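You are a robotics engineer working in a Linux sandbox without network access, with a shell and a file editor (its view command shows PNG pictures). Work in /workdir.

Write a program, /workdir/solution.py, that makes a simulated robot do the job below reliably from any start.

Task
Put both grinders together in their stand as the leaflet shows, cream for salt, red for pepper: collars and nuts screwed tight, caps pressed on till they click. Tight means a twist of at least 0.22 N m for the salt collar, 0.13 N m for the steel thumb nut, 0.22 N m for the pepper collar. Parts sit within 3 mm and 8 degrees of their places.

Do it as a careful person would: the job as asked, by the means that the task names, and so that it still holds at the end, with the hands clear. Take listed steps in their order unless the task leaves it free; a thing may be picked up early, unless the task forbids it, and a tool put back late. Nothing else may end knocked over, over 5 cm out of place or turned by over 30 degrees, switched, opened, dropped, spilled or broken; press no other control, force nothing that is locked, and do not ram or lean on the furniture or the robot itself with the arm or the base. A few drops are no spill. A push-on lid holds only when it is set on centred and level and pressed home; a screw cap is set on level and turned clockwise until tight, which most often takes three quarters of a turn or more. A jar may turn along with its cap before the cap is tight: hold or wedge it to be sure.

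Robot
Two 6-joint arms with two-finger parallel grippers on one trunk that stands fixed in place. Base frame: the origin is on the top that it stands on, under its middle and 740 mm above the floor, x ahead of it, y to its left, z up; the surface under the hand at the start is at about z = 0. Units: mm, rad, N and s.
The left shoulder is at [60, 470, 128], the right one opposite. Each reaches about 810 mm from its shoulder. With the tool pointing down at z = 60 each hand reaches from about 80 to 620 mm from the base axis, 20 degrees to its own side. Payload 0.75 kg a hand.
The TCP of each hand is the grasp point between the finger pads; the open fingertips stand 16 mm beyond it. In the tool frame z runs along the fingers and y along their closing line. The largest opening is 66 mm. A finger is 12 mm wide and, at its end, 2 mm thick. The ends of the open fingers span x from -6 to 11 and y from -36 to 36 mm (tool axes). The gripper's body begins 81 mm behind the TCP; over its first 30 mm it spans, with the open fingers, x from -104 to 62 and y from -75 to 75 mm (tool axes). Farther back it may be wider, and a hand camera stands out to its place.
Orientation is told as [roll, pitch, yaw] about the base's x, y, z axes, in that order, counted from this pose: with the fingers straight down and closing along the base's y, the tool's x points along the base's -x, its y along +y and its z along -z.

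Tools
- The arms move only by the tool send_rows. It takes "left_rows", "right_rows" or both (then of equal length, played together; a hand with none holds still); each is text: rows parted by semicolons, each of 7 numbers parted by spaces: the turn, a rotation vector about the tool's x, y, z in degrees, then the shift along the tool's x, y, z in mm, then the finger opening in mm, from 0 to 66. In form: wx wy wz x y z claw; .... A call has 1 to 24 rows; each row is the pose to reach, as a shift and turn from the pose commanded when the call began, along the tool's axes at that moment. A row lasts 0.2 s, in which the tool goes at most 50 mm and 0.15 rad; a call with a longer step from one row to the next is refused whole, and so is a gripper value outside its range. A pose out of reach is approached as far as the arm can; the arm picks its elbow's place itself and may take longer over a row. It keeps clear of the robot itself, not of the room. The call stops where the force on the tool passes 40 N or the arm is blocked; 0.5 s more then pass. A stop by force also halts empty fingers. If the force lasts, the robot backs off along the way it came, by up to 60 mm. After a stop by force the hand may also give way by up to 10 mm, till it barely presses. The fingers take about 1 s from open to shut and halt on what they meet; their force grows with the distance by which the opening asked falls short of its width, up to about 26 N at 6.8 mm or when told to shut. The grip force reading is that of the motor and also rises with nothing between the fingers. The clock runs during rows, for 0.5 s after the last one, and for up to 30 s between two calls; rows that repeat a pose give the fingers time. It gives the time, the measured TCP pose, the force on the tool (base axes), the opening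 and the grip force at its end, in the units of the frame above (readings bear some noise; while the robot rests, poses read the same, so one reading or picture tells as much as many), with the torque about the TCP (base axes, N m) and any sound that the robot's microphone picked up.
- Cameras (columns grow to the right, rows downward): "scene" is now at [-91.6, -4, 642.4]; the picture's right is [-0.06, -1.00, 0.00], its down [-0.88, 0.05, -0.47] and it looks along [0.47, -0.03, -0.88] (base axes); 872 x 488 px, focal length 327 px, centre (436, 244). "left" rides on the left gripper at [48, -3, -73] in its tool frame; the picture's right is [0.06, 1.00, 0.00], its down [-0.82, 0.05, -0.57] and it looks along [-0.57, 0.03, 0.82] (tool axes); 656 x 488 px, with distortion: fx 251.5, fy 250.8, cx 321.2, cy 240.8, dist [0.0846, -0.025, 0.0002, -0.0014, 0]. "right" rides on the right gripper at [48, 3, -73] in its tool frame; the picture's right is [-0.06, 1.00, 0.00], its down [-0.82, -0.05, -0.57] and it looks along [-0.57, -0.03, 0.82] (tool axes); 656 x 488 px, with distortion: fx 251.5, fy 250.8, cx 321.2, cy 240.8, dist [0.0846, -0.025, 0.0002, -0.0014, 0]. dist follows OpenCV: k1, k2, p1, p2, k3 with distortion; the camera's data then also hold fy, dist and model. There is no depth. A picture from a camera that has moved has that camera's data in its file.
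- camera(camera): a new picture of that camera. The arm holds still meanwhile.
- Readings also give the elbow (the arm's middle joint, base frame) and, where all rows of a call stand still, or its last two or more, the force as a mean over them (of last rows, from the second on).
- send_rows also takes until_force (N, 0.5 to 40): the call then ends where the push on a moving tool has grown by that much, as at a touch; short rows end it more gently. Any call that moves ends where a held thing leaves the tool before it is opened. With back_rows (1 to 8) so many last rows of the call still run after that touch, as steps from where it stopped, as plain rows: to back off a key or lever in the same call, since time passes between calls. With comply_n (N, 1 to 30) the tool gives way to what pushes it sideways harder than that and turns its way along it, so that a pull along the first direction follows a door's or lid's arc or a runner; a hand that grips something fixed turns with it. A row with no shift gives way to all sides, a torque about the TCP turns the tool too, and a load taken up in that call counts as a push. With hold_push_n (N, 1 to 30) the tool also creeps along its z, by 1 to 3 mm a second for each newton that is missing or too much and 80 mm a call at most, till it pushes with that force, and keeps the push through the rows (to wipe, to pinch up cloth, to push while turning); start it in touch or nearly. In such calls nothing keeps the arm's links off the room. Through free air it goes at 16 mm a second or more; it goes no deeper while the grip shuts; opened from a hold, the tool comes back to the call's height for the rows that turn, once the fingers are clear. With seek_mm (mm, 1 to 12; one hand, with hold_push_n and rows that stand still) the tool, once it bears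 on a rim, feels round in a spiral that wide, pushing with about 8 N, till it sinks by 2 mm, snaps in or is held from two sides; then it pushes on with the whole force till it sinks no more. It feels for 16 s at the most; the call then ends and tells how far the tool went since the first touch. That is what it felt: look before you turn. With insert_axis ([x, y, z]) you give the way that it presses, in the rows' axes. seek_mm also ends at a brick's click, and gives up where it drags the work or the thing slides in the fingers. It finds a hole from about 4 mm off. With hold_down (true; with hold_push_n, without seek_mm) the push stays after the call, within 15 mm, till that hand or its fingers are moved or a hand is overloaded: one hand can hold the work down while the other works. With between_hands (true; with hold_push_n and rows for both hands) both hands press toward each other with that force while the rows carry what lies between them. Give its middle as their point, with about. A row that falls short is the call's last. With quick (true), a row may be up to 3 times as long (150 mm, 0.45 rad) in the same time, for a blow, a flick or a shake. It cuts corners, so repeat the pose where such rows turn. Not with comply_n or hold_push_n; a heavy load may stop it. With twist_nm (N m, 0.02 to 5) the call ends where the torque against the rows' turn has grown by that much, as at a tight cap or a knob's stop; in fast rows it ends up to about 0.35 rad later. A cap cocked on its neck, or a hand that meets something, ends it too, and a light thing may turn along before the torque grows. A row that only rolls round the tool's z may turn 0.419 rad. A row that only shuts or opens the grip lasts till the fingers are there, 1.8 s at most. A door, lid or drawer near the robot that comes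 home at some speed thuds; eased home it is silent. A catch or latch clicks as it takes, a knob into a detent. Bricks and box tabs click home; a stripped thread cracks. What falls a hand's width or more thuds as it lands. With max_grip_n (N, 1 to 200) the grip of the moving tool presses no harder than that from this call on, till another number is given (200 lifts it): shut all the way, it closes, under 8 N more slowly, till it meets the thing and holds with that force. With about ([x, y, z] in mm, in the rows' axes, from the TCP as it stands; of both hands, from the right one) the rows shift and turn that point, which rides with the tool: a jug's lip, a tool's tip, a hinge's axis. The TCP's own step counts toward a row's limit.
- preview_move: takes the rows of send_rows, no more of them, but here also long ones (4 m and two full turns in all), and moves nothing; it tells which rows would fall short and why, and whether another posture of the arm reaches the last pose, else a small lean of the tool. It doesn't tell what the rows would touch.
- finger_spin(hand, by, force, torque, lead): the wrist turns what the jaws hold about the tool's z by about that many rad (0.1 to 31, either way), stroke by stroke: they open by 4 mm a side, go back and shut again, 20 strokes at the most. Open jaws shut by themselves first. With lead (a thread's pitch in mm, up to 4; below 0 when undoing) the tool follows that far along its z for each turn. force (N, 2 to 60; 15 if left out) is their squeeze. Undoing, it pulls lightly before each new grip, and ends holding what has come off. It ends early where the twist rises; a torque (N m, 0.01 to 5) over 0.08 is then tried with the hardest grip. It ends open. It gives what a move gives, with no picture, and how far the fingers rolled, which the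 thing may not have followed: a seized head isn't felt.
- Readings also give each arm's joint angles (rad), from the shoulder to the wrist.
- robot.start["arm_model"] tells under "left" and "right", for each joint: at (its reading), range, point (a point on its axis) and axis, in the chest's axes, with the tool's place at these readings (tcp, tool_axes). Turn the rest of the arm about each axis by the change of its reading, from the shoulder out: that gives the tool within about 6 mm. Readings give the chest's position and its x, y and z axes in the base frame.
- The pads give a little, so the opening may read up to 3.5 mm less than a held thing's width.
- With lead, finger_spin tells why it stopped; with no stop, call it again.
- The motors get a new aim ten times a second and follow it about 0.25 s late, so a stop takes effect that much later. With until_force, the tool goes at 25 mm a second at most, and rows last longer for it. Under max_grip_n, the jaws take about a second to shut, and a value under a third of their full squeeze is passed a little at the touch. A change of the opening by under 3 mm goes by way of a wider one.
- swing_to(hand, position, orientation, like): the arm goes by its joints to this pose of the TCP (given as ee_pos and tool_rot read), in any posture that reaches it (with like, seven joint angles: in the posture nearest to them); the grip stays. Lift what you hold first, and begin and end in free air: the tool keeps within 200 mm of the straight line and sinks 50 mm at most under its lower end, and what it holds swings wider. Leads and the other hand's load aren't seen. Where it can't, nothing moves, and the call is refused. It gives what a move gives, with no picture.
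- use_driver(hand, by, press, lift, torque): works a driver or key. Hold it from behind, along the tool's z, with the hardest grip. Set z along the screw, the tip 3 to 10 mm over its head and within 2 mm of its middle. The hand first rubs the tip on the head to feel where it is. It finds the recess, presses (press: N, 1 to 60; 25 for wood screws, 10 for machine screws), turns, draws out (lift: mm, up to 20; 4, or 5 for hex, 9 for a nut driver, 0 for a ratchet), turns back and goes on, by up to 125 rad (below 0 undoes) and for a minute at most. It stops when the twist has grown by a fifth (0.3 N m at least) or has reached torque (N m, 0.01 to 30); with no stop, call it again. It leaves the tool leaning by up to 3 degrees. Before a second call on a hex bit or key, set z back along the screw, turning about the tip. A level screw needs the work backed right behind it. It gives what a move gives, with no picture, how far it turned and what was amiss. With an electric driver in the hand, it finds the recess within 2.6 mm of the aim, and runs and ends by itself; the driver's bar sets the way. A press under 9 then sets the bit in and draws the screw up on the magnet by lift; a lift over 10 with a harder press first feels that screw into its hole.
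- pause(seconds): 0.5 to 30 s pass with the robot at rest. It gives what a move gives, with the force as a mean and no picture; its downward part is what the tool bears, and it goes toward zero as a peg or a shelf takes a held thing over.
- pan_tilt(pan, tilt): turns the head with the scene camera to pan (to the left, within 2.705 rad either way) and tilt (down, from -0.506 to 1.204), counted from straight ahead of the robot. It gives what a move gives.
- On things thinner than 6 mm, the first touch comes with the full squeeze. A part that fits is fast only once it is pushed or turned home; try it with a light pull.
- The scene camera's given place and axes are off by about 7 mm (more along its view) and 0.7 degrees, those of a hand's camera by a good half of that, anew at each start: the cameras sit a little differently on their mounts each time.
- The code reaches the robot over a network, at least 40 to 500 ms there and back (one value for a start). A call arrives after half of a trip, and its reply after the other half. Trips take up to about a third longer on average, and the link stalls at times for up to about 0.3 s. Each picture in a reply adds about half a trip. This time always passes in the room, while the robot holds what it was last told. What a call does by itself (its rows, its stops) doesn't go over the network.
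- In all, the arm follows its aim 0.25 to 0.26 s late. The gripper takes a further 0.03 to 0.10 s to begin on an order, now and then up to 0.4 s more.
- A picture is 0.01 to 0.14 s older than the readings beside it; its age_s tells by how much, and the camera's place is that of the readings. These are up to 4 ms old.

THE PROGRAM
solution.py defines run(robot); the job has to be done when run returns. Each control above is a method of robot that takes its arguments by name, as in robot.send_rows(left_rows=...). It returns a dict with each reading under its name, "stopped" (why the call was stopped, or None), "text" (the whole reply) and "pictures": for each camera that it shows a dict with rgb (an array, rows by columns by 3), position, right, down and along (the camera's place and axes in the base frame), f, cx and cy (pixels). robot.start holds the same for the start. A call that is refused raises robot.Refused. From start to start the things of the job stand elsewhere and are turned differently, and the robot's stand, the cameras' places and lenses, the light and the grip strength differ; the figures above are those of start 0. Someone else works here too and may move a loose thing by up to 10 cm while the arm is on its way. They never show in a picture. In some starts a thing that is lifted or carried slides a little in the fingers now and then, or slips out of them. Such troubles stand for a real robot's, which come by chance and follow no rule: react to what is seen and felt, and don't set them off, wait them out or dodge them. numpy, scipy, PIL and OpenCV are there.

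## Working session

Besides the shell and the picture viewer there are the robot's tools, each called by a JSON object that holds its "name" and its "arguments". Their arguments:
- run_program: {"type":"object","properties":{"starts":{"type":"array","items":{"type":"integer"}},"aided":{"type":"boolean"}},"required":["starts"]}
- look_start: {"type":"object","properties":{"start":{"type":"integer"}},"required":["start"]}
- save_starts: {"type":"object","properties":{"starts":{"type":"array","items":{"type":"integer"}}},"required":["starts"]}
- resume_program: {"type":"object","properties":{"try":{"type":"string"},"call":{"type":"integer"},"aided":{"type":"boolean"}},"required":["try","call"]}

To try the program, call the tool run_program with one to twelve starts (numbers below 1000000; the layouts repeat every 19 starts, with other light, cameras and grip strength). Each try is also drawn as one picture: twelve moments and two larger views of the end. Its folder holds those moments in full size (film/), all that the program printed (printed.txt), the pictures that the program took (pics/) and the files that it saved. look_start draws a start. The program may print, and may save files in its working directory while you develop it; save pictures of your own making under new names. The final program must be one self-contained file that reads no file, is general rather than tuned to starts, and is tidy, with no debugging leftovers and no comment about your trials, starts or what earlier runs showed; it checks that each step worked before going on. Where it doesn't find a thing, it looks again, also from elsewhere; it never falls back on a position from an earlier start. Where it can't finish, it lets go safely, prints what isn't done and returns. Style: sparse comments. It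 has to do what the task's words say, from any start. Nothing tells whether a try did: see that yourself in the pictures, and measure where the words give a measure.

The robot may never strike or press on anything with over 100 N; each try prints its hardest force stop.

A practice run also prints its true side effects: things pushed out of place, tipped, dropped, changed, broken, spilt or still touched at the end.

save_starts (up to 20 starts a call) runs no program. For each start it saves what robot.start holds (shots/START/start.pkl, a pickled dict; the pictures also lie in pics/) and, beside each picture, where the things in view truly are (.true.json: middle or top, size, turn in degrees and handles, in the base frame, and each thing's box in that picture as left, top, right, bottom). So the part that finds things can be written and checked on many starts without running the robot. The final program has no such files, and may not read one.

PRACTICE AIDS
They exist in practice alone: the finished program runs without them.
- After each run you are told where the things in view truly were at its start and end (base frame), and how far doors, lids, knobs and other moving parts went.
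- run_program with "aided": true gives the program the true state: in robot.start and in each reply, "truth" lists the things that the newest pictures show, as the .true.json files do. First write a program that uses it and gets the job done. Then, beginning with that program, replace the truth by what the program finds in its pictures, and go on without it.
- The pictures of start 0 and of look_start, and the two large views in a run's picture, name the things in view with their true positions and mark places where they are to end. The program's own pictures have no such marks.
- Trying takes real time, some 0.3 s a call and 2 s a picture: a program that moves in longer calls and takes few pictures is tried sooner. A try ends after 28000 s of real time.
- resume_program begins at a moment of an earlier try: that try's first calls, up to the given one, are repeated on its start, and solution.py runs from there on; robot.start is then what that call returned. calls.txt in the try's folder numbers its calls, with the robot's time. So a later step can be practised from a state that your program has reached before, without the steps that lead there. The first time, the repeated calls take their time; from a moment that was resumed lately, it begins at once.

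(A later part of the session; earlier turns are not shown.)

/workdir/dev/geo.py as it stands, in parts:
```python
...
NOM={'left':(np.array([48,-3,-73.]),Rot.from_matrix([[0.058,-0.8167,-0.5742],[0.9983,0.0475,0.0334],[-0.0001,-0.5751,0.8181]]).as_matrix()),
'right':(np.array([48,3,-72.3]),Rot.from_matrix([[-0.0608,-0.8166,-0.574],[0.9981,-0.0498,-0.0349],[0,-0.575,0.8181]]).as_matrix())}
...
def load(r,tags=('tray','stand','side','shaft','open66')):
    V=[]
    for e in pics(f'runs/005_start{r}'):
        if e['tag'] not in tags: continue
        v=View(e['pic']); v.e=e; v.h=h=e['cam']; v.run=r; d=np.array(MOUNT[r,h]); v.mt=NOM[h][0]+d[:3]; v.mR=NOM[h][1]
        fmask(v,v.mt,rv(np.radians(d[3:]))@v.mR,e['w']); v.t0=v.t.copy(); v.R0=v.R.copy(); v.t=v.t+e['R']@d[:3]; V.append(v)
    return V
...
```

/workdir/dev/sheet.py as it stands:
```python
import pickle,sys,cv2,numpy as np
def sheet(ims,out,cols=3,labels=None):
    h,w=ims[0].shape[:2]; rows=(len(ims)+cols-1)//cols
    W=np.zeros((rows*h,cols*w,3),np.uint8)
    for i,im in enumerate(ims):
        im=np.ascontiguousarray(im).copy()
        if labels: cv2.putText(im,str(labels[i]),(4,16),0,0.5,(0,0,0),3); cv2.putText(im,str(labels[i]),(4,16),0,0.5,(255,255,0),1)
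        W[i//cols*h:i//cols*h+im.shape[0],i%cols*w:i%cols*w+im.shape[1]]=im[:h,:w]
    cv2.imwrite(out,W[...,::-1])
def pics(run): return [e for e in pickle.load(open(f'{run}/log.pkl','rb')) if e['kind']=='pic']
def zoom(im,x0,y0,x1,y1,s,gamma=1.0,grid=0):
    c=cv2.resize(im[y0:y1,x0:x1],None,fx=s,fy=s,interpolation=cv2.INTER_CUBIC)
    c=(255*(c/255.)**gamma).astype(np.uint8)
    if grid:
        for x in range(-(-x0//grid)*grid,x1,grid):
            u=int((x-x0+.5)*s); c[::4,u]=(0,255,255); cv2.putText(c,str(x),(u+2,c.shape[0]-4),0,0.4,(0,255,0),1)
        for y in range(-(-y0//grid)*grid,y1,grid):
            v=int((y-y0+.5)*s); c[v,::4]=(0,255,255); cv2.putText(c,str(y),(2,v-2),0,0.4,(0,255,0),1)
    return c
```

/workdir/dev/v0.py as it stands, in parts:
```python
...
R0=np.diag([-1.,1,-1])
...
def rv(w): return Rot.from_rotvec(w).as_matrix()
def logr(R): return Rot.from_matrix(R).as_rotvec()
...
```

View /workdir/pics/a.png

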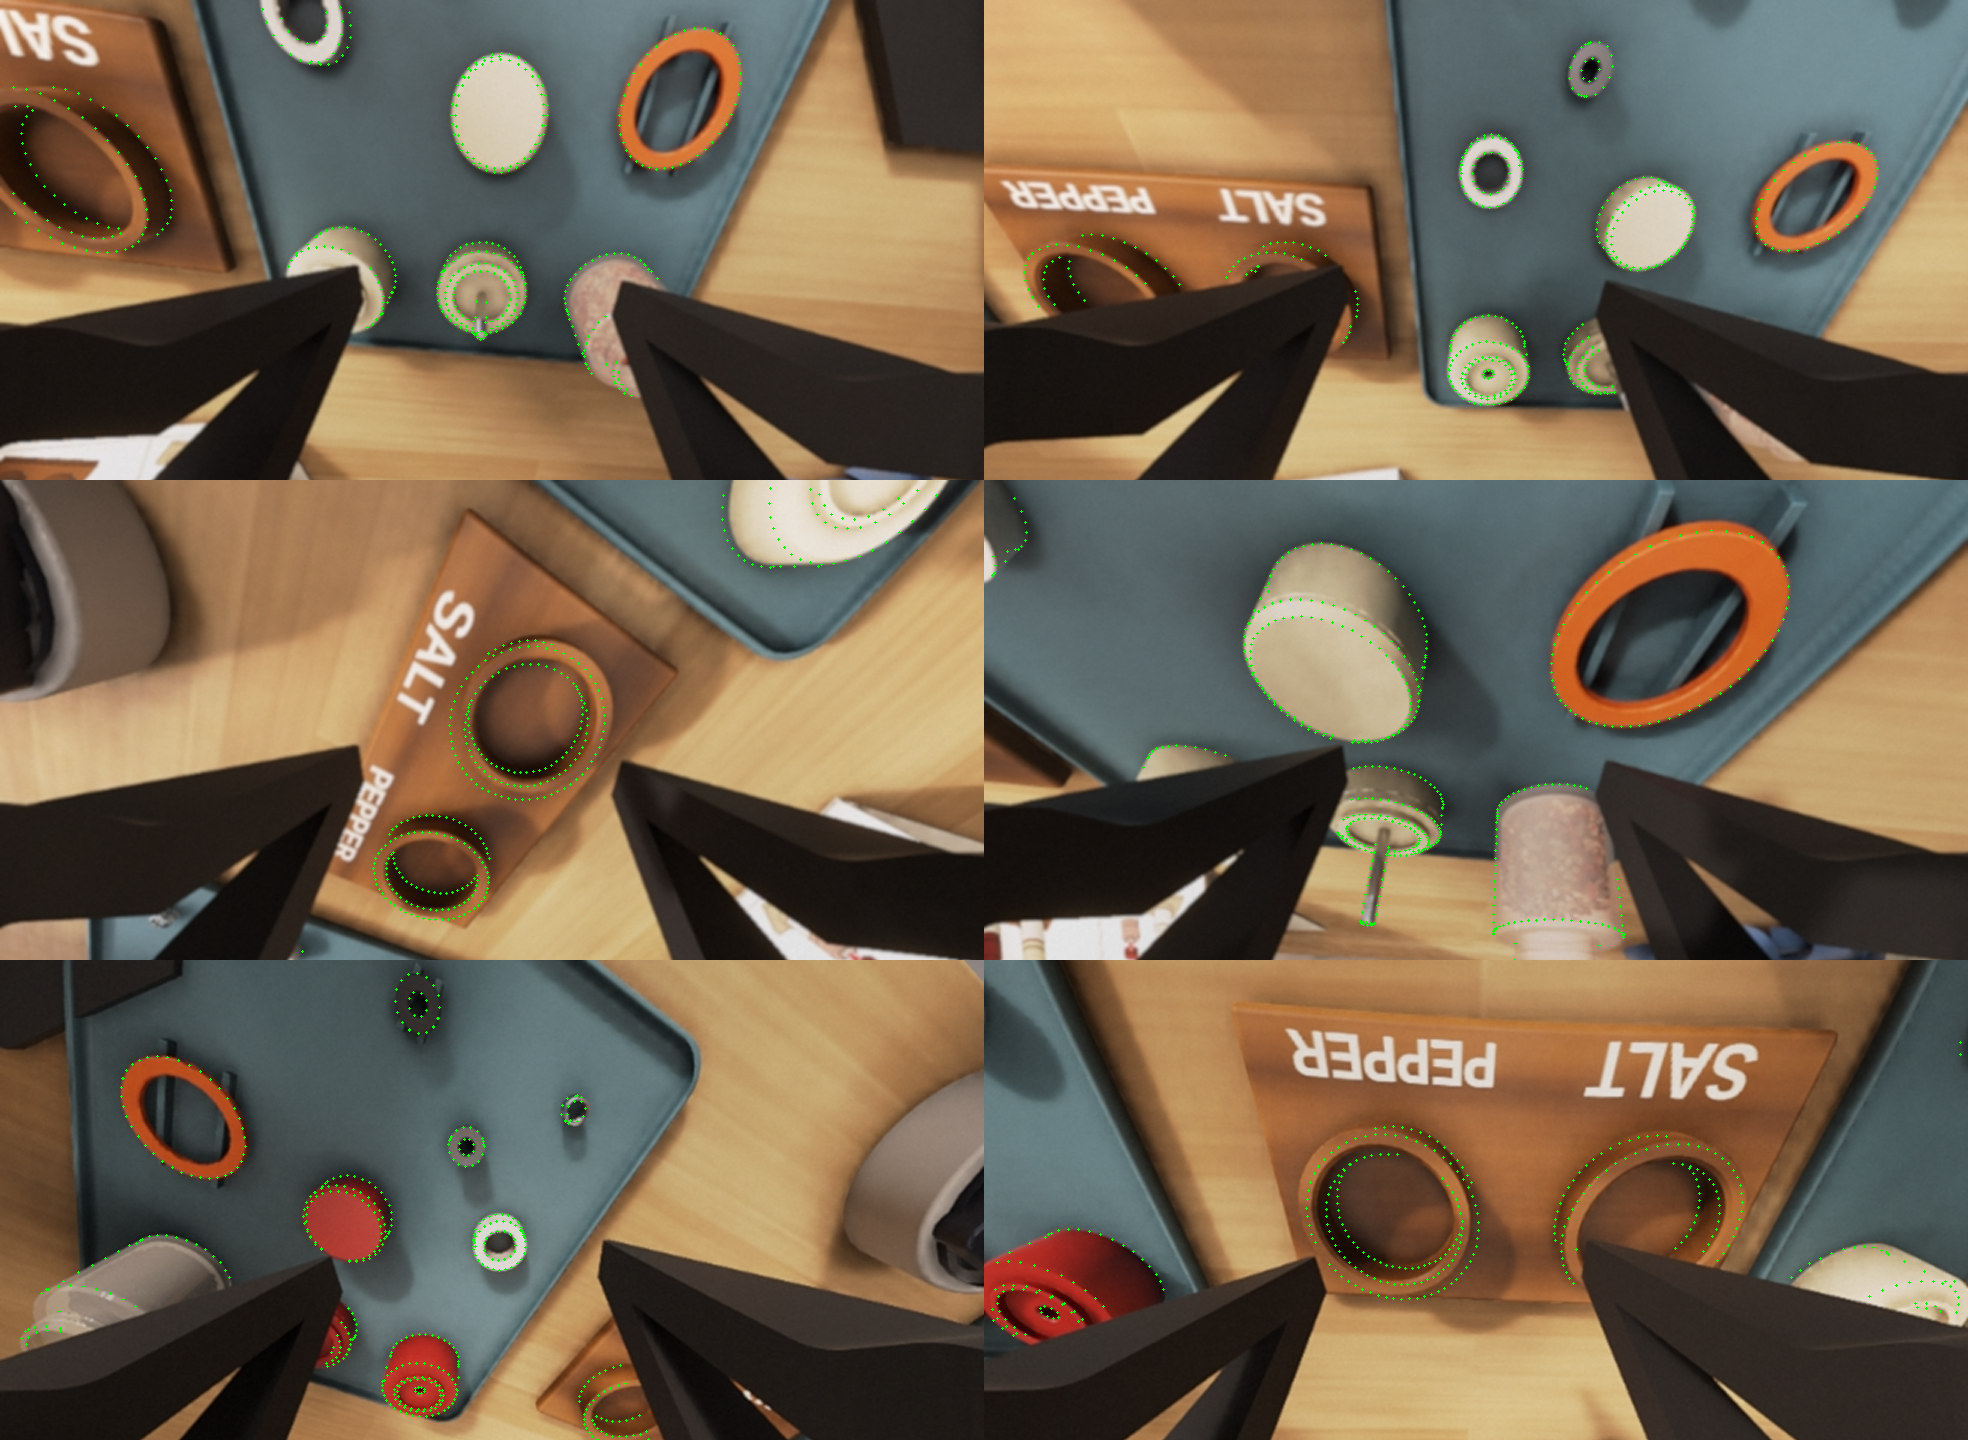

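```bash
cd /workdir; cat > dev/kin.py <<'EOF'
from geo import *
def chain(m,q):
    R=np.eye(3); t=np.zeros(3); A=[];Pt=[]
    for j in (0,1,3,4,5,6):
        a=np.array(m['axis'][j]); a=a/np.linalg.norm(a); p=np.array(m['point'][j])+[0,0,128]
        A.append(R@a); Pt.append(R@p+t); Rj=rv(a*(q[j]-m['at'][j])); t=t+R@(p-Rj@p); R=R@Rj
    return np.array(A),np.array(Pt),R@(np.array(m['tcp'])+[0,0,128])+t,R@Rot.from_matrix(np.array(m['tool_axes']).T).as_matrix()
if __name__=='__main__':
  V=[v for r in (9,1,17) for v in load(r)]
  poses,SH1,B=pickle.load(open('dev/poses1.pkl','rb'))
  for v,(t,R,q) in zip(V,poses): v.t,v.R,v.q=t,R,q
  for r in (9,17):
    M=pickle.load(open(f'shots/{r}/start.pkl','rb'))['arm_model']
    log=pickle.load(open(f'runs/005_start{r}/log.pkl','rb'))
    for h in ('left','right'):
        print(r,h)
        for v in V:
            if v.run!=r or v.h!=h or v.q<.7: continue
            e=v.e; A,Pt,p,R=chain(M[h],e['q'])
            Rt=v.R@v.mR.T; pt=v.t-Rt@v.mt
            Rc=v.R0@v.mR.T; pc=v.t0-Rc@NOM[h][0]
            Jm=np.r_[np.cross(A,p-Pt).T,A.T]
            dq=np.linalg.solve(Jm,np.r_[pt-p,logr(Rt@R.T)])
            print(e['q'][[0,1,3,4,5,6]],'ee-fk',e['p']-p,'cam-fk',pc-p,np.degrees(logr(Rc@R.T)),'dq',np.degrees(dq))
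EOF
time python3 dev/kin.py | cut -c1-200
```

```text
9 left
[ 1.02 -0.25  2.12 -0.    1.28  1.03] ee-fk [0.08 0.35 0.13] cam-fk [-0.49  0.76  0.77] [0.02 0.02 0.06] dq [ 0.3  -0.56  0.32  0.21 -1.03  1.85]
[ 1.29 -0.01  1.92 -0.12  1.18  2.22] ee-fk [-0.21  0.14 -0.04] cam-fk [-1.03  0.73  0.47] [ 0.04 -0.03 -0.03] dq [ 0.54 -0.23  0.   -0.06 -1.02  2.09]
[ 1.27 -0.07  1.93  0.01  1.28  1.18] ee-fk [-0.6   0.39 -0.09] cam-fk [-1.02 -0.4   0.49] [-0.    0.02 -0.16] dq [ 0.82 -0.1   0.02 -0.21 -1.16  2.32]
[ 1.1  -0.2   1.99  0.24  1.5   0.91] ee-fk [-0.01  0.15  0.08] cam-fk [-1.49  0.97  0.73] [ 0.07  0.26 -0.02] dq [ 0.08 -0.48  0.27  0.46 -0.88  1.57]
[ 1.05 -0.01  1.81  0.02  1.36  0.6 ] ee-fk [-0.18  0.09 -0.08] cam-fk [0.71 0.08 0.39] [-0.01 -0.25 -0.23] dq [ 0.27 -0.57  0.48 -0.04 -1.42  1.57]
[ 1.1  -0.28  2.08  0.    1.33  0.14] ee-fk [-0.35 -0.21 -0.05] cam-fk [-1.14  0.7   0.71] [ 0.09  0.08 -0.25] dq [ 0.38 -0.47  0.2   0.16 -0.78  1.69]
[ 1.36 -0.07  1.92  0.01  1.51  0.46] ee-fk [-0.02  0.21  0.31] cam-fk [-0.44  0.03  0.74] [0.1  0.04 0.08] dq [ 0.31 -0.28 -0.1   0.22 -0.89  1.9 ]
[ 1.11 -0.23  1.98  0.01  1.4   0.59] ee-fk [ 0.05  0.09 -0.26] cam-fk [-0.02  1.06  0.05] [ 0.17 -0.16  0.18] dq [ 0.29 -0.43  0.3  -0.05 -1.06  2.06]
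[ 1.42 -0.34  2.09 -0.2   1.44  0.22] ee-fk [-0.09 -0.39  0.51] cam-fk [-0.65  0.63  0.65] [-0.06 -0.12 -0.08] dq [ 0.32 -0.45  0.01  0.17 -0.92  1.77]
[ 1.22 -0.37  2.15 -0.02  1.38  1.65] ee-fk [ 0.12  0.2  -0.1 ] cam-fk [-0.76  0.57  0.01] [0.06 0.06 0.04] dq [ 0.31 -0.39  0.14  0.25 -1.06  1.84]
[ 1.3  -0.15  1.92  0.01  1.4  -0.19] ee-fk [ 0.07 -0.24  0.43] cam-fk [-0.77 -0.23  0.86] [-0.03  0.02  0.03] dq [ 0.21 -0.15 -0.16  0.2  -0.81  1.81]
[ 1.08  0.05  1.75 -0.07  1.6   0.1 ] ee-fk [-0.18  0.25  0.14] cam-fk [-0.52  0.37  0.49] [0.28 0.09 0.27] dq [ 0.28 -0.36  0.27  0.19 -0.91  2.08]
[ 1.12  0.06  1.73 -0.01  1.39  1.05] ee-fk [0.29 0.05 0.72] cam-fk [-0.45  0.32  1.33] [-0.14 -0.03  0.04] dq [ 0.39 -0.66  0.4   0.08 -1.28  1.99]
[ 0.96 -0.25  1.98  0.02  1.4   0.29] ee-fk [0.45 0.04 0.13] cam-fk [-0.32  1.69  0.88] [ 0.02 -0.02  0.  ] dq [ 0.3  -0.62  0.43 -0.02 -0.91  1.95]
[ 1.05 -0.33  2.18 -0.02  1.15  1.36] ee-fk [-0.26 -0.    0.02] cam-fk [-1.24  0.34  0.55] [-0.1  -0.1   0.12] dq [ 0.52 -0.71  0.47  0.12 -1.26  2.1 ]
[ 1.36 -0.16  2.02 -0.01  1.28  1.81] ee-fk [-0.01  0.24  0.26] cam-fk [-0.71  0.39  0.82] [0.05 0.08 0.15] dq [ 0.49 -0.43  0.04  0.11 -1.08  2.1 ]
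[ 0.85 -0.02  1.89  0.15  1.42 -0.03] ee-fk [-0.35 -0.13  0.21] cam-fk [-1.12  0.2   0.26] [ 0.05  0.1  -0.05] dq [ 0.33 -0.45  0.46  0.15 -1.05  1.75]
[ 1.02 -0.22  2.09  0.01  1.29  0.68] ee-fk [-0.03  0.48  0.04] cam-fk [-0.53  1.4   0.81] [-0.1  -0.14  0.07] dq [ 0.38 -0.83  0.57  0.04 -1.21  1.95]
[ 1.2  -0.04  1.81 -0.    1.37  0.93] ee-fk [ 0.09  0.37 -0.25] cam-fk [-0.16  0.41  0.41] [ 0.03 -0.05  0.  ] dq [ 0.39 -0.44  0.3  -0.02 -1.2   1.98]
[ 1.23 -0.35  2.21  0.1   1.22  0.98] ee-fk [-0.29 -0.03  0.31] cam-fk [-1.    1.11  0.5 ] [-0.04  0.03 -0.03] dq [ 0.19 -0.77  0.41  0.44 -1.14  1.51]
[ 1.37  0.37  1.41 -0.03  1.35  1.18] ee-fk [-0.02  0.17 -0.01] cam-fk [-0.64  0.06  0.63] [-0.17 -0.02 -0.07] dq [ 0.43 -0.49  0.35  0.05 -1.43  1.88]
[ 1.49 -0.31  2.61 -0.66  0.91  1.92] ee-fk [-0.17  0.03 -0.03] cam-fk [-0.69  0.54 -0.01] [-0.01 -0.01 -0.12] dq [ 1.31 -0.13  0.04  0.05 -0.85  2.58]
[ 1.48 -0.05  2.33 -0.64  0.92  1.9 ] ee-fk [-0.2  -0.02  0.46] cam-fk [-0.56  0.16 -0.44] [ 0.05 -0.03 -0.04] dq [ 0.91 -0.09  0.07 -0.13 -1.09  2.37]
[ 0.87 -0.02  2.2  -0.    0.95  0.57] ee-fk [-0.    0.49 -0.24] cam-fk [-0.72  1.25 -1.04] [0.09 0.03 0.07] dq [ 0.58 -0.41  0.73 -0.09 -1.53  2.13]
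9 right
[ 0.94 -0.37  2.21  0.    1.3   0.94] ee-fk [-0.35  0.27 -0.03] cam-fk [-0.3   0.39 -0.52] [0.02 0.05 0.02] dq [ 0.   -0.85  0.63  1.38 -0.89  0.49]
[ 1.13 -0.13  2.01 -0.08  1.58  0.25] ee-fk [-0.26 -0.08 -0.14] cam-fk [-0.11  0.96 -0.96] [-0.13  0.01  0.15] dq [-0.27 -0.65  0.6   1.6  -0.92  0.05]
[ 0.99 -0.25  2.05 -0.01  1.37  0.71] ee-fk [-0.23  0.09 -0.05] cam-fk [-0.07  0.44 -0.61] [ 0.02  0.02 -0.03] dq [-0.23 -0.73  0.63  1.51 -0.98  0.23]
[ 1.37 -0.36  2.08 -0.02  1.44  1.81] ee-fk [-0.22 -0.4  -0.39] cam-fk [-0.62 -0.17 -0.55] [-0.12 -0.04 -0.05] dq [ 0.07 -0.39  0.29  1.32 -0.68  0.61]
[ 1.   -0.18  1.95  0.01  1.37  0.73] ee-fk [-0.27 -0.16  0.05] cam-fk [0.13 0.51 0.52] [-0.24  0.14 -0.05] dq [-0.26 -0.55  0.31  1.46 -0.57  0.22]
[ 1.34 -0.34  2.18 -0.    1.32  0.78] ee-fk [-0.13  0.14  0.14] cam-fk [-0.42  0.4  -0.53] [ 0.05 -0.06  0.05] dq [-0.13 -1.15  0.76  1.61 -1.05  0.17]
[ 0.88 -0.36  2.14  0.26  1.33  0.62] ee-fk [0.2  0.04 0.01] cam-fk [ 0.23  0.51 -0.01] [ 0.16  0.21 -0.09] dq [-0.66 -0.69  0.46  1.86 -0.76 -0.04]
[ 1.03 -0.35  2.1   0.01  1.38  0.95] ee-fk [-0.09 -0.24 -0.1 ] cam-fk [ 0.49 -0.33  0.01] [-0.23 -0.18 -0.02] dq [-0.14 -0.68  0.46  1.17 -0.73  0.37]
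[ 1.16 -0.17  1.99 -0.01  1.33  0.94] ee-fk [ 0.23 -0.04 -0.07] cam-fk [ 0.11  0.31 -0.34] [ 0.06 -0.02  0.12] dq [-0.19 -0.72  0.62  1.43 -1.07  0.15]
[ 1.2  -0.17  2.09 -0.2   1.24  0.06] ee-fk [-0.41 -0.39 -0.65] cam-fk [-0.26  0.62 -1.2 ] [-0.01  0.05 -0.03] dq [-0.23 -0.7   0.7   1.62 -1.    0.22]
[ 1.32 -0.21  2.09 -0.02  1.29  2.06] ee-fk [-0.04 -0.08  0.3 ] cam-fk [-0.64  0.16 -0.2 ] [ 0.02  0.03 -0.2 ] dq [-0.17 -1.13  0.67  1.57 -0.96  0.36]
[ 1.28 -0.28  2.12  0.01  1.33 -0.17] ee-fk [-0.03  0.06  0.13] cam-fk [ 0.05  0.48 -0.09] [ 0.03 -0.04  0.01] dq [-0.33 -0.82  0.58  1.61 -0.86  0.06]
[1.1  0.02 1.71 0.02 1.67 2.06] ee-fk [-0.35 -0.06 -0.09] cam-fk [-0.38  0.37 -0.34] [-0.09  0.13 -0.02] dq [-0.18 -0.56  0.44  1.42 -0.84  0.24]
[ 1.31 -0.27  2.15  0.01  1.27  1.19] ee-fk [-0.12  0.35  0.02] cam-fk [-0.23  0.42 -0.59] [ 0.05  0.04 -0.01] dq [-0.18 -0.85  0.61  1.63 -1.01  0.21]
[ 1.07 -0.2   2.   -0.01  1.33  1.99] ee-fk [0.14 0.31 0.27] cam-fk [-0.27  0.34  0.22] [ 0.1  -0.05 -0.06] dq [-0.2  -0.76  0.54  1.4  -0.99  0.28]
[ 1.3  -0.21  2.16 -0.05  1.37  1.57] ee-fk [0.19 0.01 0.2 ] cam-fk [ 0.17 -0.08  0.02] [ 0.09 -0.12  0.37] dq [-0.22 -1.35  0.84  1.45 -1.12 -0.24]
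[ 1.21 -0.14  2.01 -0.01  1.28  2.15] ee-fk [ 0.05 -0.17 -0.03] cam-fk [-0.33  0.44 -0.31] [ 0.05  0.07 -0.15] dq [-0.13 -0.68  0.49  1.42 -0.89  0.45]
[ 1.35 -0.14  1.93  0.02  1.38  1.08] ee-fk [-0.26 -0.    0.33] cam-fk [-0.44  0.42 -0.08] [0.06 0.04 0.02] dq [-0.11 -0.72  0.51  1.54 -0.96  0.31]
[ 1.33 -0.31  2.16 -0.12  1.04  2.21] ee-fk [-0.28  0.16 -0.3 ] cam-fk [-0.4   0.23 -0.45] [-0.   -0.   -0.01] dq [ 0.12 -0.46  0.32  1.18 -0.67  0.61]
[ 1.24 -0.5   2.27  0.01  1.35  1.44] ee-fk [-0.13 -0.02 -0.05] cam-fk [-0.49 -0.84 -0.33] [-0.2   0.23  0.17] dq [-0.53 -1.26  0.72  1.83 -0.63 -0.38]
[ 1.37 -0.24  2.02  0.01  1.38  0.55] ee-fk [ 0.33  0.21 -0.25] cam-fk [ 0.2   1.25 -0.41] [0.04 0.   0.09] dq [-0.29 -0.55  0.36  1.62 -0.92  0.07]
[ 1.17 -0.27  2.22  0.04  1.47 -0.21] ee-fk [0.14 0.01 0.14] cam-fk [-0.06  0.25 -0.61] [ 0.06  0.01 -0.03] dq [-0.41 -0.9   0.69  1.68 -0.91  0.03]
[ 1.36  0.52  0.91 -0.01  1.69  1.35] ee-fk [-0.03  0.2  -0.42] cam-fk [-0.03  0.49 -0.57] [-0.11  0.02  0.03] dq [-0.28 -0.23  0.15  1.48 -0.76  0.19]
[1.34 0.58 0.96 0.   1.6  1.27] ee-fk [ 0.52 -0.38 -0.3 ] cam-fk [ 0.39  0.54 -1.12] [-0.06 -0.02 -0.05] dq [-0.31 -0.34  0.46  1.43 -1.02  0.24]
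[ 1.44 -0.48  2.73 -0.64  0.91  1.84] ee-fk [ 0.01 -0.16 -0.38] cam-fk [-0.56 -0.06 -1.81] [-0.08  0.01  0.09] dq [ 0.58 -0.71  0.85  1.4  -0.8   0.86]
[ 1.46 -0.17  2.46 -0.65  0.89  1.89] ee-fk [-0.05  0.2  -0.26] cam-fk [-0.29  0.59 -1.79] [-0.03 -0.01  0.12] dq [ 0.26 -0.66  0.98  1.02 -1.31  0.89]
[ 0.78 -0.11  2.31 -0.    0.93  0.48] ee-fk [0.18 0.15 0.14] cam-fk [-0.19  0.64 -1.07] [ 0.05 -0.05 -0.05] dq [-0.54 -0.82  0.95  1.83 -1.32 -0.26]
17 left
[ 1.03 -0.26  2.12  0.    1.28  1.03] ee-fk [-0.36  0.18 -0.05] cam-fk [ 0.11 -0.34  0.46] [-0.02 -0.04  0.08] dq [-1.17 -0.33  0.22  2.36  0.4  -1.22]
[ 1.29 -0.01  1.92 -0.12  1.19  2.23] ee-fk [-0.14 -0.18  0.13] cam-fk [ 0.54 -1.3   0.36] [-0.11 -0.05  0.12] dq [-0.94 -0.45  0.43  2.36  0.   -0.98]
[ 1.04 -0.1   1.93  0.01  1.33  1.31] ee-fk [-0.09  0.14  0.31] cam-fk [ 0.43 -0.65  1.08] [-0.15  0.02  0.06] dq [-1.1  -0.39  0.29  2.42  0.23 -1.16]
[ 1.28 -0.08  1.93  0.01  1.28  1.18] ee-fk [0.3  0.05 0.  ] cam-fk [ 1.13 -0.93  0.41] [-0.12 -0.1   0.11] dq [-1.13 -0.43  0.42  2.42  0.18 -1.17]
[ 1.1  -0.18  1.99  0.24  1.5   0.91] ee-fk [-0.26  0.29 -0.03] cam-fk [-0.1  -0.02  0.06] [0.04 0.18 0.09] dq [-1.37 -0.2   0.2   2.43  0.6  -1.35]
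[ 1.05 -0.01  1.81  0.01  1.36  0.6 ] ee-fk [-0.38 -0.07 -0.04] cam-fk [ 1.73 -0.9   0.1 ] [-0.08 -0.31 -0.03] dq [-0.97 -0.28  0.37  2.22  0.17 -1.03]
[ 1.09 -0.28  2.08  0.01  1.34  0.14] ee-fk [-0.07 -0.03  0.21] cam-fk [ 0.65 -0.32  0.71] [-0.11 -0.04  0.13] dq [-1.05 -0.41  0.28  2.18  0.36 -0.97]
[ 1.37 -0.07  1.91  0.02  1.52  0.47] ee-fk [-0.03  0.37 -0.47] cam-fk [ 0.65 -0.56 -0.03] [ 0.17 -0.03  0.16] dq [-1.   -0.28  0.38  2.19  0.41 -0.92]
[ 1.11 -0.22  1.98  0.    1.4   0.6 ] ee-fk [-0.16  0.3   0.27] cam-fk [ 0.34 -0.24  0.54] [-0.03  0.02  0.13] dq [-1.19 -0.41  0.31  2.39  0.39 -1.2 ]
[ 1.37 -0.1   1.88 -0.02  1.37  1.95] ee-fk [-0.    0.12 -0.12] cam-fk [ 0.54 -0.45  0.49] [-0.01 -0.09 -0.  ] dq [-0.88 -0.48  0.45  2.22  0.14 -1.01]
[ 1.43 -0.34  2.09 -0.2   1.44  0.22] ee-fk [ 0.2  -0.06  0.36] cam-fk [ 0.63 -0.72  0.83] [-0.08 -0.04  0.1 ] dq [-1.2  -0.46  0.21  2.28  0.43 -1.22]
[ 1.22 -0.37  2.15 -0.02  1.39  1.65] ee-fk [ 0.15 -0.4   0.23] cam-fk [ 0.21 -0.59  0.24] [-0.12 -0.03  0.14] dq [-1.26 -0.38  0.19  2.41  0.28 -1.33]
[ 1.3  -0.15  1.92  0.02  1.4  -0.2 ] ee-fk [ 0.21  0.22 -0.21] cam-fk [ 1.05 -0.91  0.64] [-0.05  0.02  0.11] dq [-1.22 -0.34  0.31  2.3   0.4  -1.22]
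[ 1.07  0.06  1.74 -0.07  1.61  0.1 ] ee-fk [-0.16 -0.02 -0.23] cam-fk [ 0.56 -1.16  0.22] [0.01 0.07 0.09] dq [-1.01 -0.27  0.31  2.22  0.27 -1.01]
[ 1.12  0.05  1.72 -0.01  1.39  1.06] ee-fk [-0.03  0.17  0.1 ] cam-fk [ 0.77 -0.17  0.21] [-0.05 -0.03  0.07] dq [-0.91 -0.45  0.49  2.24  0.16 -0.95]
[ 0.95 -0.25  1.99  0.02  1.39  0.28] ee-fk [-0.32  0.01  0.03] cam-fk [-0.04 -0.03  0.5 ] [-0.    0.09  0.04] dq [-1.14 -0.19  0.14  2.33  0.5  -1.15]
[ 1.06 -0.33  2.17 -0.03  1.16  1.37] ee-fk [ 0.06 -0.09 -0.06] cam-fk [ 0.7  -0.49  0.37] [-0.18 -0.19  0.16] dq [-0.93 -0.45  0.36  2.2   0.16 -0.91]
[ 1.37 -0.16  2.02 -0.02  1.28  1.82] ee-fk [0.09 0.2  0.02] cam-fk [ 0.68 -0.71  0.67] [ 0.02 -0.04  0.13] dq [-0.91 -0.46  0.4   2.23  0.24 -0.86]
[ 1.07 -0.05  1.8   0.01  1.4   0.85] ee-fk [-0.32 -0.38  0.03] cam-fk [ 0.77 -1.    0.59] [-0.1   0.01  0.04] dq [-0.96 -0.31  0.31  2.33  0.21 -1.03]
[ 0.85 -0.03  1.89  0.15  1.42 -0.03] ee-fk [-0.09  0.4  -0.02] cam-fk [ 0.14 -0.33  0.2 ] [-0.    0.07  0.08] dq [-1.16 -0.25  0.27  2.22  0.41 -1.13]
[ 1.02 -0.23  2.1   0.01  1.29  0.67] ee-fk [-0.27 -0.11  0.1 ] cam-fk [ 0.35 -0.11  0.36] [-0.05 -0.07  0.14] dq [-1.11 -0.34  0.29  2.31  0.33 -1.09]
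[ 1.19 -0.04  1.81 -0.    1.37  0.93] ee-fk [-0.37 -0.09 -0.15] cam-fk [ 0.88 -1.1   0.24] [-0.01 -0.04  0.13] dq [-0.96 -0.3   0.38  2.29  0.2  -0.97]
[ 1.24 -0.34  2.2   0.09  1.21  0.99] ee-fk [0.   0.3  0.25] cam-fk [0.19 0.42 0.14] [ 0.02 -0.01  0.01] dq [-1.18 -0.56  0.39  2.39  0.46 -1.36]
[1.18 0.32 1.33 0.03 1.49 0.04] ee-fk [0.08 0.29 0.24] cam-fk [ 1.49 -0.87  0.64] [-0.06  0.02  0.07] dq [-1.25 -0.23  0.28  2.57  0.4  -1.19]
[ 1.24  0.26  1.48 -0.01  1.43  0.48] ee-fk [-0.3   0.12  0.1 ] cam-fk [ 0.18 -0.76  0.75] [-0.07 -0.07  0.16] dq [-0.94 -0.43  0.54  2.31  0.17 -0.83]
[1.25 0.31 1.5  0.03 1.34 0.09] ee-fk [-0.06  0.19  0.07] cam-fk [ 0.74 -0.68  0.57] [-0.01 -0.05  0.09] dq [-0.79 -0.35  0.46  2.02  0.27 -0.66]
[1.3  0.28 1.62 0.01 1.25 0.2 ] ee-fk [-0.06  0.27 -0.38] cam-fk [ 0.47  0.3  -0.27] [-0.    0.03  0.02] dq [-0.73 -0.36  0.63  1.97  0.12 -0.61]
[1.34 0.41 1.34 0.01 1.38 0.09] ee-fk [-0.17  0.4  -0.36] cam-fk [ 0.68 -1.23 -0.34] [ 0.01 -0.    0.  ] dq [-0.76 -0.31  0.54  2.05  0.28 -0.74]
[ 1.28  0.2   1.55 -0.    1.39  0.23] ee-fk [0.1  0.15 0.03] cam-fk [ 0.62 -0.26 -0.77] [-0.03 -0.09  0.18] dq [-0.84 -0.43  0.67  2.08  0.07 -0.69]
[ 1.48 -0.32  2.61 -0.65  0.91  1.9 ] ee-fk [-0.01 -0.07  0.03] cam-fk [ 0.92 -1.08 -0.  ] [-0.07 -0.06 -0.11] dq [-0.65 -0.28  0.29  2.06  0.4  -0.59]
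[ 1.49 -0.05  2.33 -0.64  0.92  1.9 ] ee-fk [-0.06 -0.2   0.22] cam-fk [ 0.41 -0.94  0.25] [-0.17 -0.01  0.02] dq [-0.73 -0.37  0.47  2.06  0.07 -0.56]
[ 0.88 -0.02  2.2   0.    0.96  0.57] ee-fk [0.33 0.09 0.47] cam-fk [ 0.84 -0.48  0.45] [-0.11 -0.11  0.15] dq [-0.93 -0.3   0.28  2.03  0.18 -0.67]
17 right
[ 0.94 -0.38  2.21 -0.    1.3   0.95] ee-fk [ 0.16 -0.2   0.14] cam-fk [ 0.3  -0.88 -0.16] [-0.09 -0.01  0.1 ] dq [ 0.47 -1.25  0.95  1.51 -1.72 -1.73]
[ 1.14 -0.12  2.01 -0.08  1.58  0.26] ee-fk [-0.01 -0.29  0.2 ] cam-fk [ 0.39 -0.34 -0.08] [-0.13 -0.02  0.03] dq [ 0.33 -1.02  0.99  2.06 -1.88 -1.88]
[ 0.99 -0.26  2.06 -0.01  1.36  0.71] ee-fk [-0.09  0.19  0.13] cam-fk [ 0.31 -0.26  0.1 ] [ 0.15 -0.17  0.05] dq [ 0.39 -1.29  1.08  1.65 -2.04 -1.88]
[ 1.37 -0.36  2.08 -0.02  1.43  1.81] ee-fk [-0.17 -0.42  0.22] cam-fk [ 0.11 -1.3   0.13] [-0.08 -0.01 -0.1 ] dq [ 0.98 -0.61  0.48  1.28 -1.47 -1.17]
[ 1.29 -0.35  2.29  0.04  0.86  1.04] ee-fk [ 0.44 -0.06  0.07] cam-fk [ 0.65 -0.63 -0.22] [-0.   -0.    0.02] dq [ 0.94 -0.91  0.86  0.49 -2.01 -0.58]
[ 1.01 -0.18  1.96  0.    1.36  0.75] ee-fk [-0.39 -0.18 -0.43] cam-fk [-0.19 -0.94 -0.28] [-0.33  0.25  0.3 ] dq [ 0.44 -1.14  1.18  1.58 -1.98 -1.84]
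[ 1.33 -0.35  2.19  0.    1.31  0.77] ee-fk [-0.25 -0.12 -0.13] cam-fk [-0.02 -1.11 -0.35] [-0.06 -0.1   0.06] dq [ 0.85 -0.87  0.72  1.58 -1.77 -1.34]
[ 0.88 -0.36  2.13  0.26  1.34  0.63] ee-fk [-0.05 -0.12 -0.24] cam-fk [ 0.44 -0.74  0.06] [-0.09 -0.04  0.13] dq [ 0.17 -1.22  0.86  1.69 -1.87 -2.02]
[ 1.02 -0.35  2.1   0.01  1.39  0.94] ee-fk [0.44 0.09 0.23] cam-fk [ 1.22 -0.78  0.38] [-0.12 -0.24  0.05] dq [ 0.5  -1.05  0.77  1.49 -1.77 -1.69]
[ 1.16 -0.18  2.   -0.01  1.33  0.95] ee-fk [ 0.16 -0.11 -0.35] cam-fk [ 0.47  0.   -0.63] [-0.08 -0.11  0.2 ] dq [ 0.43 -0.91  0.94  1.46 -2.06 -1.82]
[ 1.2  -0.17  2.09 -0.2   1.24  0.06] ee-fk [ 0.06 -0.15 -0.1 ] cam-fk [ 0.35 -0.25 -0.55] [-0.07 -0.07  0.13] dq [ 0.38 -0.97  1.01  1.8  -1.78 -1.98]
[ 1.33 -0.21  2.08 -0.02  1.3   2.06] ee-fk [ 0.   -0.04 -0.1 ] cam-fk [ 0.17 -0.85 -0.48] [-0.07 -0.01  0.01] dq [ 0.78 -0.64  0.7   1.21 -1.67 -1.32]
[1.1  0.03 1.7  0.02 1.68 2.06] ee-fk [ 0.1  -0.28 -0.19] cam-fk [ 0.28 -0.61 -0.2 ] [-0.05  0.03  0.07] dq [ 0.25 -0.72  0.86  1.53 -1.83 -2.06]
[ 1.31 -0.27  2.15  0.01  1.28  1.19] ee-fk [-0.27  0.44  0.29] cam-fk [ 0.   -0.59 -0.29] [0.   0.02 0.08] dq [ 0.7  -0.85  0.69  1.54 -1.84 -1.51]
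[ 1.07 -0.2   2.   -0.02  1.33  1.99] ee-fk [ 0.1  -0.09 -0.09] cam-fk [ 0.55 -0.84  0.13] [-0.04 -0.06  0.08] dq [ 0.36 -0.94  0.87  1.31 -1.7  -1.82]
[ 1.3  -0.21  2.16 -0.05  1.36  1.56] ee-fk [0.19 0.1  0.43] cam-fk [ 0.25 -0.54  0.29] [-0.04 -0.01  0.04] dq [ 0.68 -0.79  0.67  1.57 -1.68 -1.55]
[ 1.21 -0.14  2.01 -0.01  1.29  2.15] ee-fk [-0.59 -0.23  0.12] cam-fk [-0.09 -0.76  0.09] [-0.01 -0.01  0.03] dq [ 0.55 -0.65  0.69  1.24 -1.6  -1.51]
[ 1.35 -0.15  1.94  0.01  1.37  1.08] ee-fk [0.09 0.04 0.28] cam-fk [0.28 0.09 0.64] [ 0.04 -0.05  0.09] dq [ 0.62 -0.7   0.67  1.4  -1.96 -1.53]
[ 1.32 -0.32  2.17 -0.12  1.04  2.21] ee-fk [-0.3  -0.29 -0.2 ] cam-fk [ 0.01 -1.3  -0.52] [-0.16 -0.12  0.11] dq [ 1.01 -0.68  0.67  0.58 -1.3  -0.88]
[ 1.24 -0.49  2.27  0.01  1.35  1.44] ee-fk [-0.31 -0.15 -0.48] cam-fk [-0.19 -1.28 -0.51] [-0.21  0.09  0.07] dq [ 0.96 -0.85  0.6   1.47 -1.5  -1.27]
[ 1.17 -0.28  2.22  0.04  1.47 -0.21] ee-fk [ 0.13  0.31 -0.09] cam-fk [ 0.47 -0.39 -0.32] [-0.1   0.01  0.03] dq [ 0.32 -1.03  0.85  2.24 -1.75 -1.91]
[ 1.3   0.32  1.58 -0.02  1.27  1.06] ee-fk [ 0.24 -0.22 -0.04] cam-fk [ 0.88 -0.01 -0.52] [-0.02 -0.11 -0.01] dq [ 0.18 -0.67  1.09  1.32 -2.34 -1.82]
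[ 1.28  0.55  1.13  0.01  1.49 -0.14] ee-fk [-0.23 -0.1   0.17] cam-fk [ 0.17  0.1  -0.04] [-0.07 -0.05  0.18] dq [-0.01 -0.74  1.08  1.89 -1.94 -2.32]
[ 1.28  0.42  1.42 -0.04  1.34  1.2 ] ee-fk [-0.47  0.31  0.27] cam-fk [ 0.21 -0.35  0.38] [ 0.02 -0.08  0.13] dq [ 0.3  -0.87  1.38  1.16 -2.49 -1.87]
[ 1.36  0.53  0.9  -0.01  1.69  1.35] ee-fk [ 0.42 -0.07  0.09] cam-fk [ 0.61 -0.42  0.48] [-0.04 -0.01 -0.11] dq [ 0.13 -0.47  0.85  1.33 -2.03 -2.07]
[1.33 0.58 0.96 0.01 1.59 1.27] ee-fk [-0.2  -0.03  0.39] cam-fk [ 0.3  -0.59 -0.3 ] [-0.07 -0.    0.01] dq [ 0.18 -0.71  1.3   1.24 -2.36 -2.04]
[ 1.45 -0.48  2.73 -0.64  0.94  1.85] ee-fk [-0.12 -0.35  0.1 ] cam-fk [-0.45 -1.   -0.4 ] [-0.09  0.01 -0.12] dq [ 2.2  -0.81  0.73  1.69 -0.1  -0.33]
real	0m2.042s
user	0m1.075s
sys	0m1.153s
```

```bash
cd /workdir; cat > dev/kin2.py <<'EOF'
from kin import *
def grav(A,Pt,p):
    # gravity moments (N m) of rough link masses
    ms=[(1,(Pt[1]+Pt[2])/2,0.8),(2,(Pt[2]+Pt[4])/2,0.7),(4,Pt[4]*.55+p*.45,0.9)]
    return np.array([sum(m*9.81e-3*np.cross(c-Pt[j],-Z)@A[j] for k,c,m in ms if k>=j or k==4) for j in range(6)])
def design(v,M):
    A,Pt,p,R=chain(M,v.e['q']); tau=grav(A,Pt,p); c=v.t0
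    Jm=np.r_[np.cross(A,c-Pt).T,A.T]
    return np.c_[Jm,Jm[:,1:5]*tau[1:5],np.r_[np.zeros((3,3)),R],np.r_[R,np.zeros((3,3))],np.r_[np.eye(3),np.zeros((3,3))]],p,R,tau
PRI=np.r_[[.03]*6,[.01,.01,.03,.03],[.005]*3,[.7]*3,[.5]*3]
def fit(W,M,base='cam',pri=PRI):
    H=np.diag(1/pri**2); b=np.zeros(len(pri)); L=[]
    for v in W:
        D,p,R,tau=design(v,M)
        if base=='cam': t0,R0_=v.t0+v.e['R']@(v.mt-NOM[v.h][0]),v.R0
        elif base=='fk': t0,R0_=p+R@v.mt,R@v.mR
        else: t0,R0_=v.e['p']+v.e['R']@v.mt,v.e['R']@v.mR
        y=np.r_[v.t-t0,logr(v.R@R0_.T)]; r=v.R[:,2]*0+(-Z*v.t[2]*.95+v.R[:,2]*[60,60,0]); S=np.eye(6); S[:3,3:]=np.cross(np.eye(3),r).T
        S=np.diag([1/.4]*3+[1/.004]*3)@S; L.append((S@D,S@y,v,D,t0,R0_))
    x=np.zeros(len(pri))
    for it in range(6):
        Hh=H.copy(); bb=b.copy()
        for D,y,v,*_ in L:
            w=(v.q>.7)/(1+(np.sum((y-D@x)**2)/12 if it else 0)); Hh+=w*D.T@D; bb+=w*D.T@y
        x=np.linalg.solve(Hh,bb)
    for D,y,v,D0,t0,R0_ in L: d=D0@x; v.pt=t0+d[:3]; v.pR=rv(d[3:])@R0_
    return x,np.array([(y-D@x)*np.r_[[.4]*3,[.23]*3] for D,y,v,*_ in L if v.q>.7])
if __name__=='__main__':
  V=[v for r in (9,1,17) for v in load(r)]
  poses,SH1,B=pickle.load(open(sys.argv[1],'rb'))[:3]
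  for v,(t,R,q) in zip(V,poses): v.t,v.R,v.q=t,R,q
  for r in (9,1,17):
    M=pickle.load(open(f'shots/{r}/start.pkl','rb'))['arm_model']
    for h in ('left','right'):
        W=[v for v in V if v.run==r and v.h==h]
        for base in ('fk','ee','cam'):
            x,res=fit(W,M[h],base); print(r,h,base,np.median(abs(res),0)*1.48,np.degrees(x[:13]) if base=='cam' else '',x[13:] if base=='cam' else '')
EOF
python3 dev/kin2.py dev/poses1.pkl
```

```text
9 left fk [0.53 0.9  0.66 0.13 0.21 0.11]  
9 left ee [0.49 0.7  0.41 0.12 0.21 0.08]  
9 left cam [0.35 0.38 0.38 0.13 0.15 0.06] [ 0.19 -0.15 -0.28 -0.15 -1.18  1.71 -0.    0.1   0.31  0.31  0.19  0.11 -0.07] [ 0.61  0.24 -0.5  -1.26 -0.4  -0.06]
9 right fk [0.5  0.34 0.56 0.19 0.07 0.09]  
9 right ee [0.31 0.34 0.27 0.15 0.08 0.07]  
9 right cam [0.24 0.19 0.26 0.12 0.08 0.05] [-0.4  -0.57  0.54  1.46 -1.02  0.02  0.03 -0.01  0.07 -0.09 -0.17 -0.05  0.02] [ 0.49 -0.1  -0.93 -0.87 -0.71  0.44]
1 left fk [0.36 0.47 0.61 0.11 0.14 0.06]  
1 left ee [0.37 0.31 0.44 0.16 0.17 0.06]  
1 left cam [0.44 0.23 0.45 0.13 0.15 0.07] [-1.67 -1.3   0.55  5.1  -0.74 -1.49  0.09  0.02  0.94  0.27  0.08 -0.05 -0.03] [ 0.29  0.45 -0.19 -0.17  1.75 -0.19]
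1 right fk [0.25 0.42 0.28 0.08 0.06 0.04]  
1 right ee [0.19 0.18 0.2  0.07 0.08 0.06]  
1 right cam [0.14 0.22 0.2  0.08 0.07 0.05] [-0.46 -0.05 -0.1   1.4   0.18  1.83  0.02 -0.02  0.04 -0.   -0.02 -0.07  0.04] [ 0.34  0.11 -0.38 -0.17 -0.27  0.27]
17 left fk [0.23 0.3  0.23 0.09 0.17 0.06]  
17 left ee [0.22 0.23 0.17 0.08 0.13 0.07]  
17 left cam [0.31 0.33 0.25 0.06 0.11 0.05] [-0.67 -0.41  0.29  2.17  0.22 -0.74  0.04  0.    0.37  0.11  0.03  0.12 -0.  ] [ 0.28  0.17 -0.21  0.87  1.36 -0.14]
17 right fk [0.49 0.39 0.38 0.16 0.24 0.06]  
17 right ee [0.44 0.23 0.37 0.13 0.23 0.05]  
17 right cam [0.36 0.21 0.31 0.13 0.24 0.06] [-0.47 -0.57  0.77  1.98 -1.86 -2.57  0.05 -0.03 -0.08 -0.09 -0.2  -0.53 -0.14] [ 1.27  0.46 -0.84 -2.85  0.24  0.35]
```

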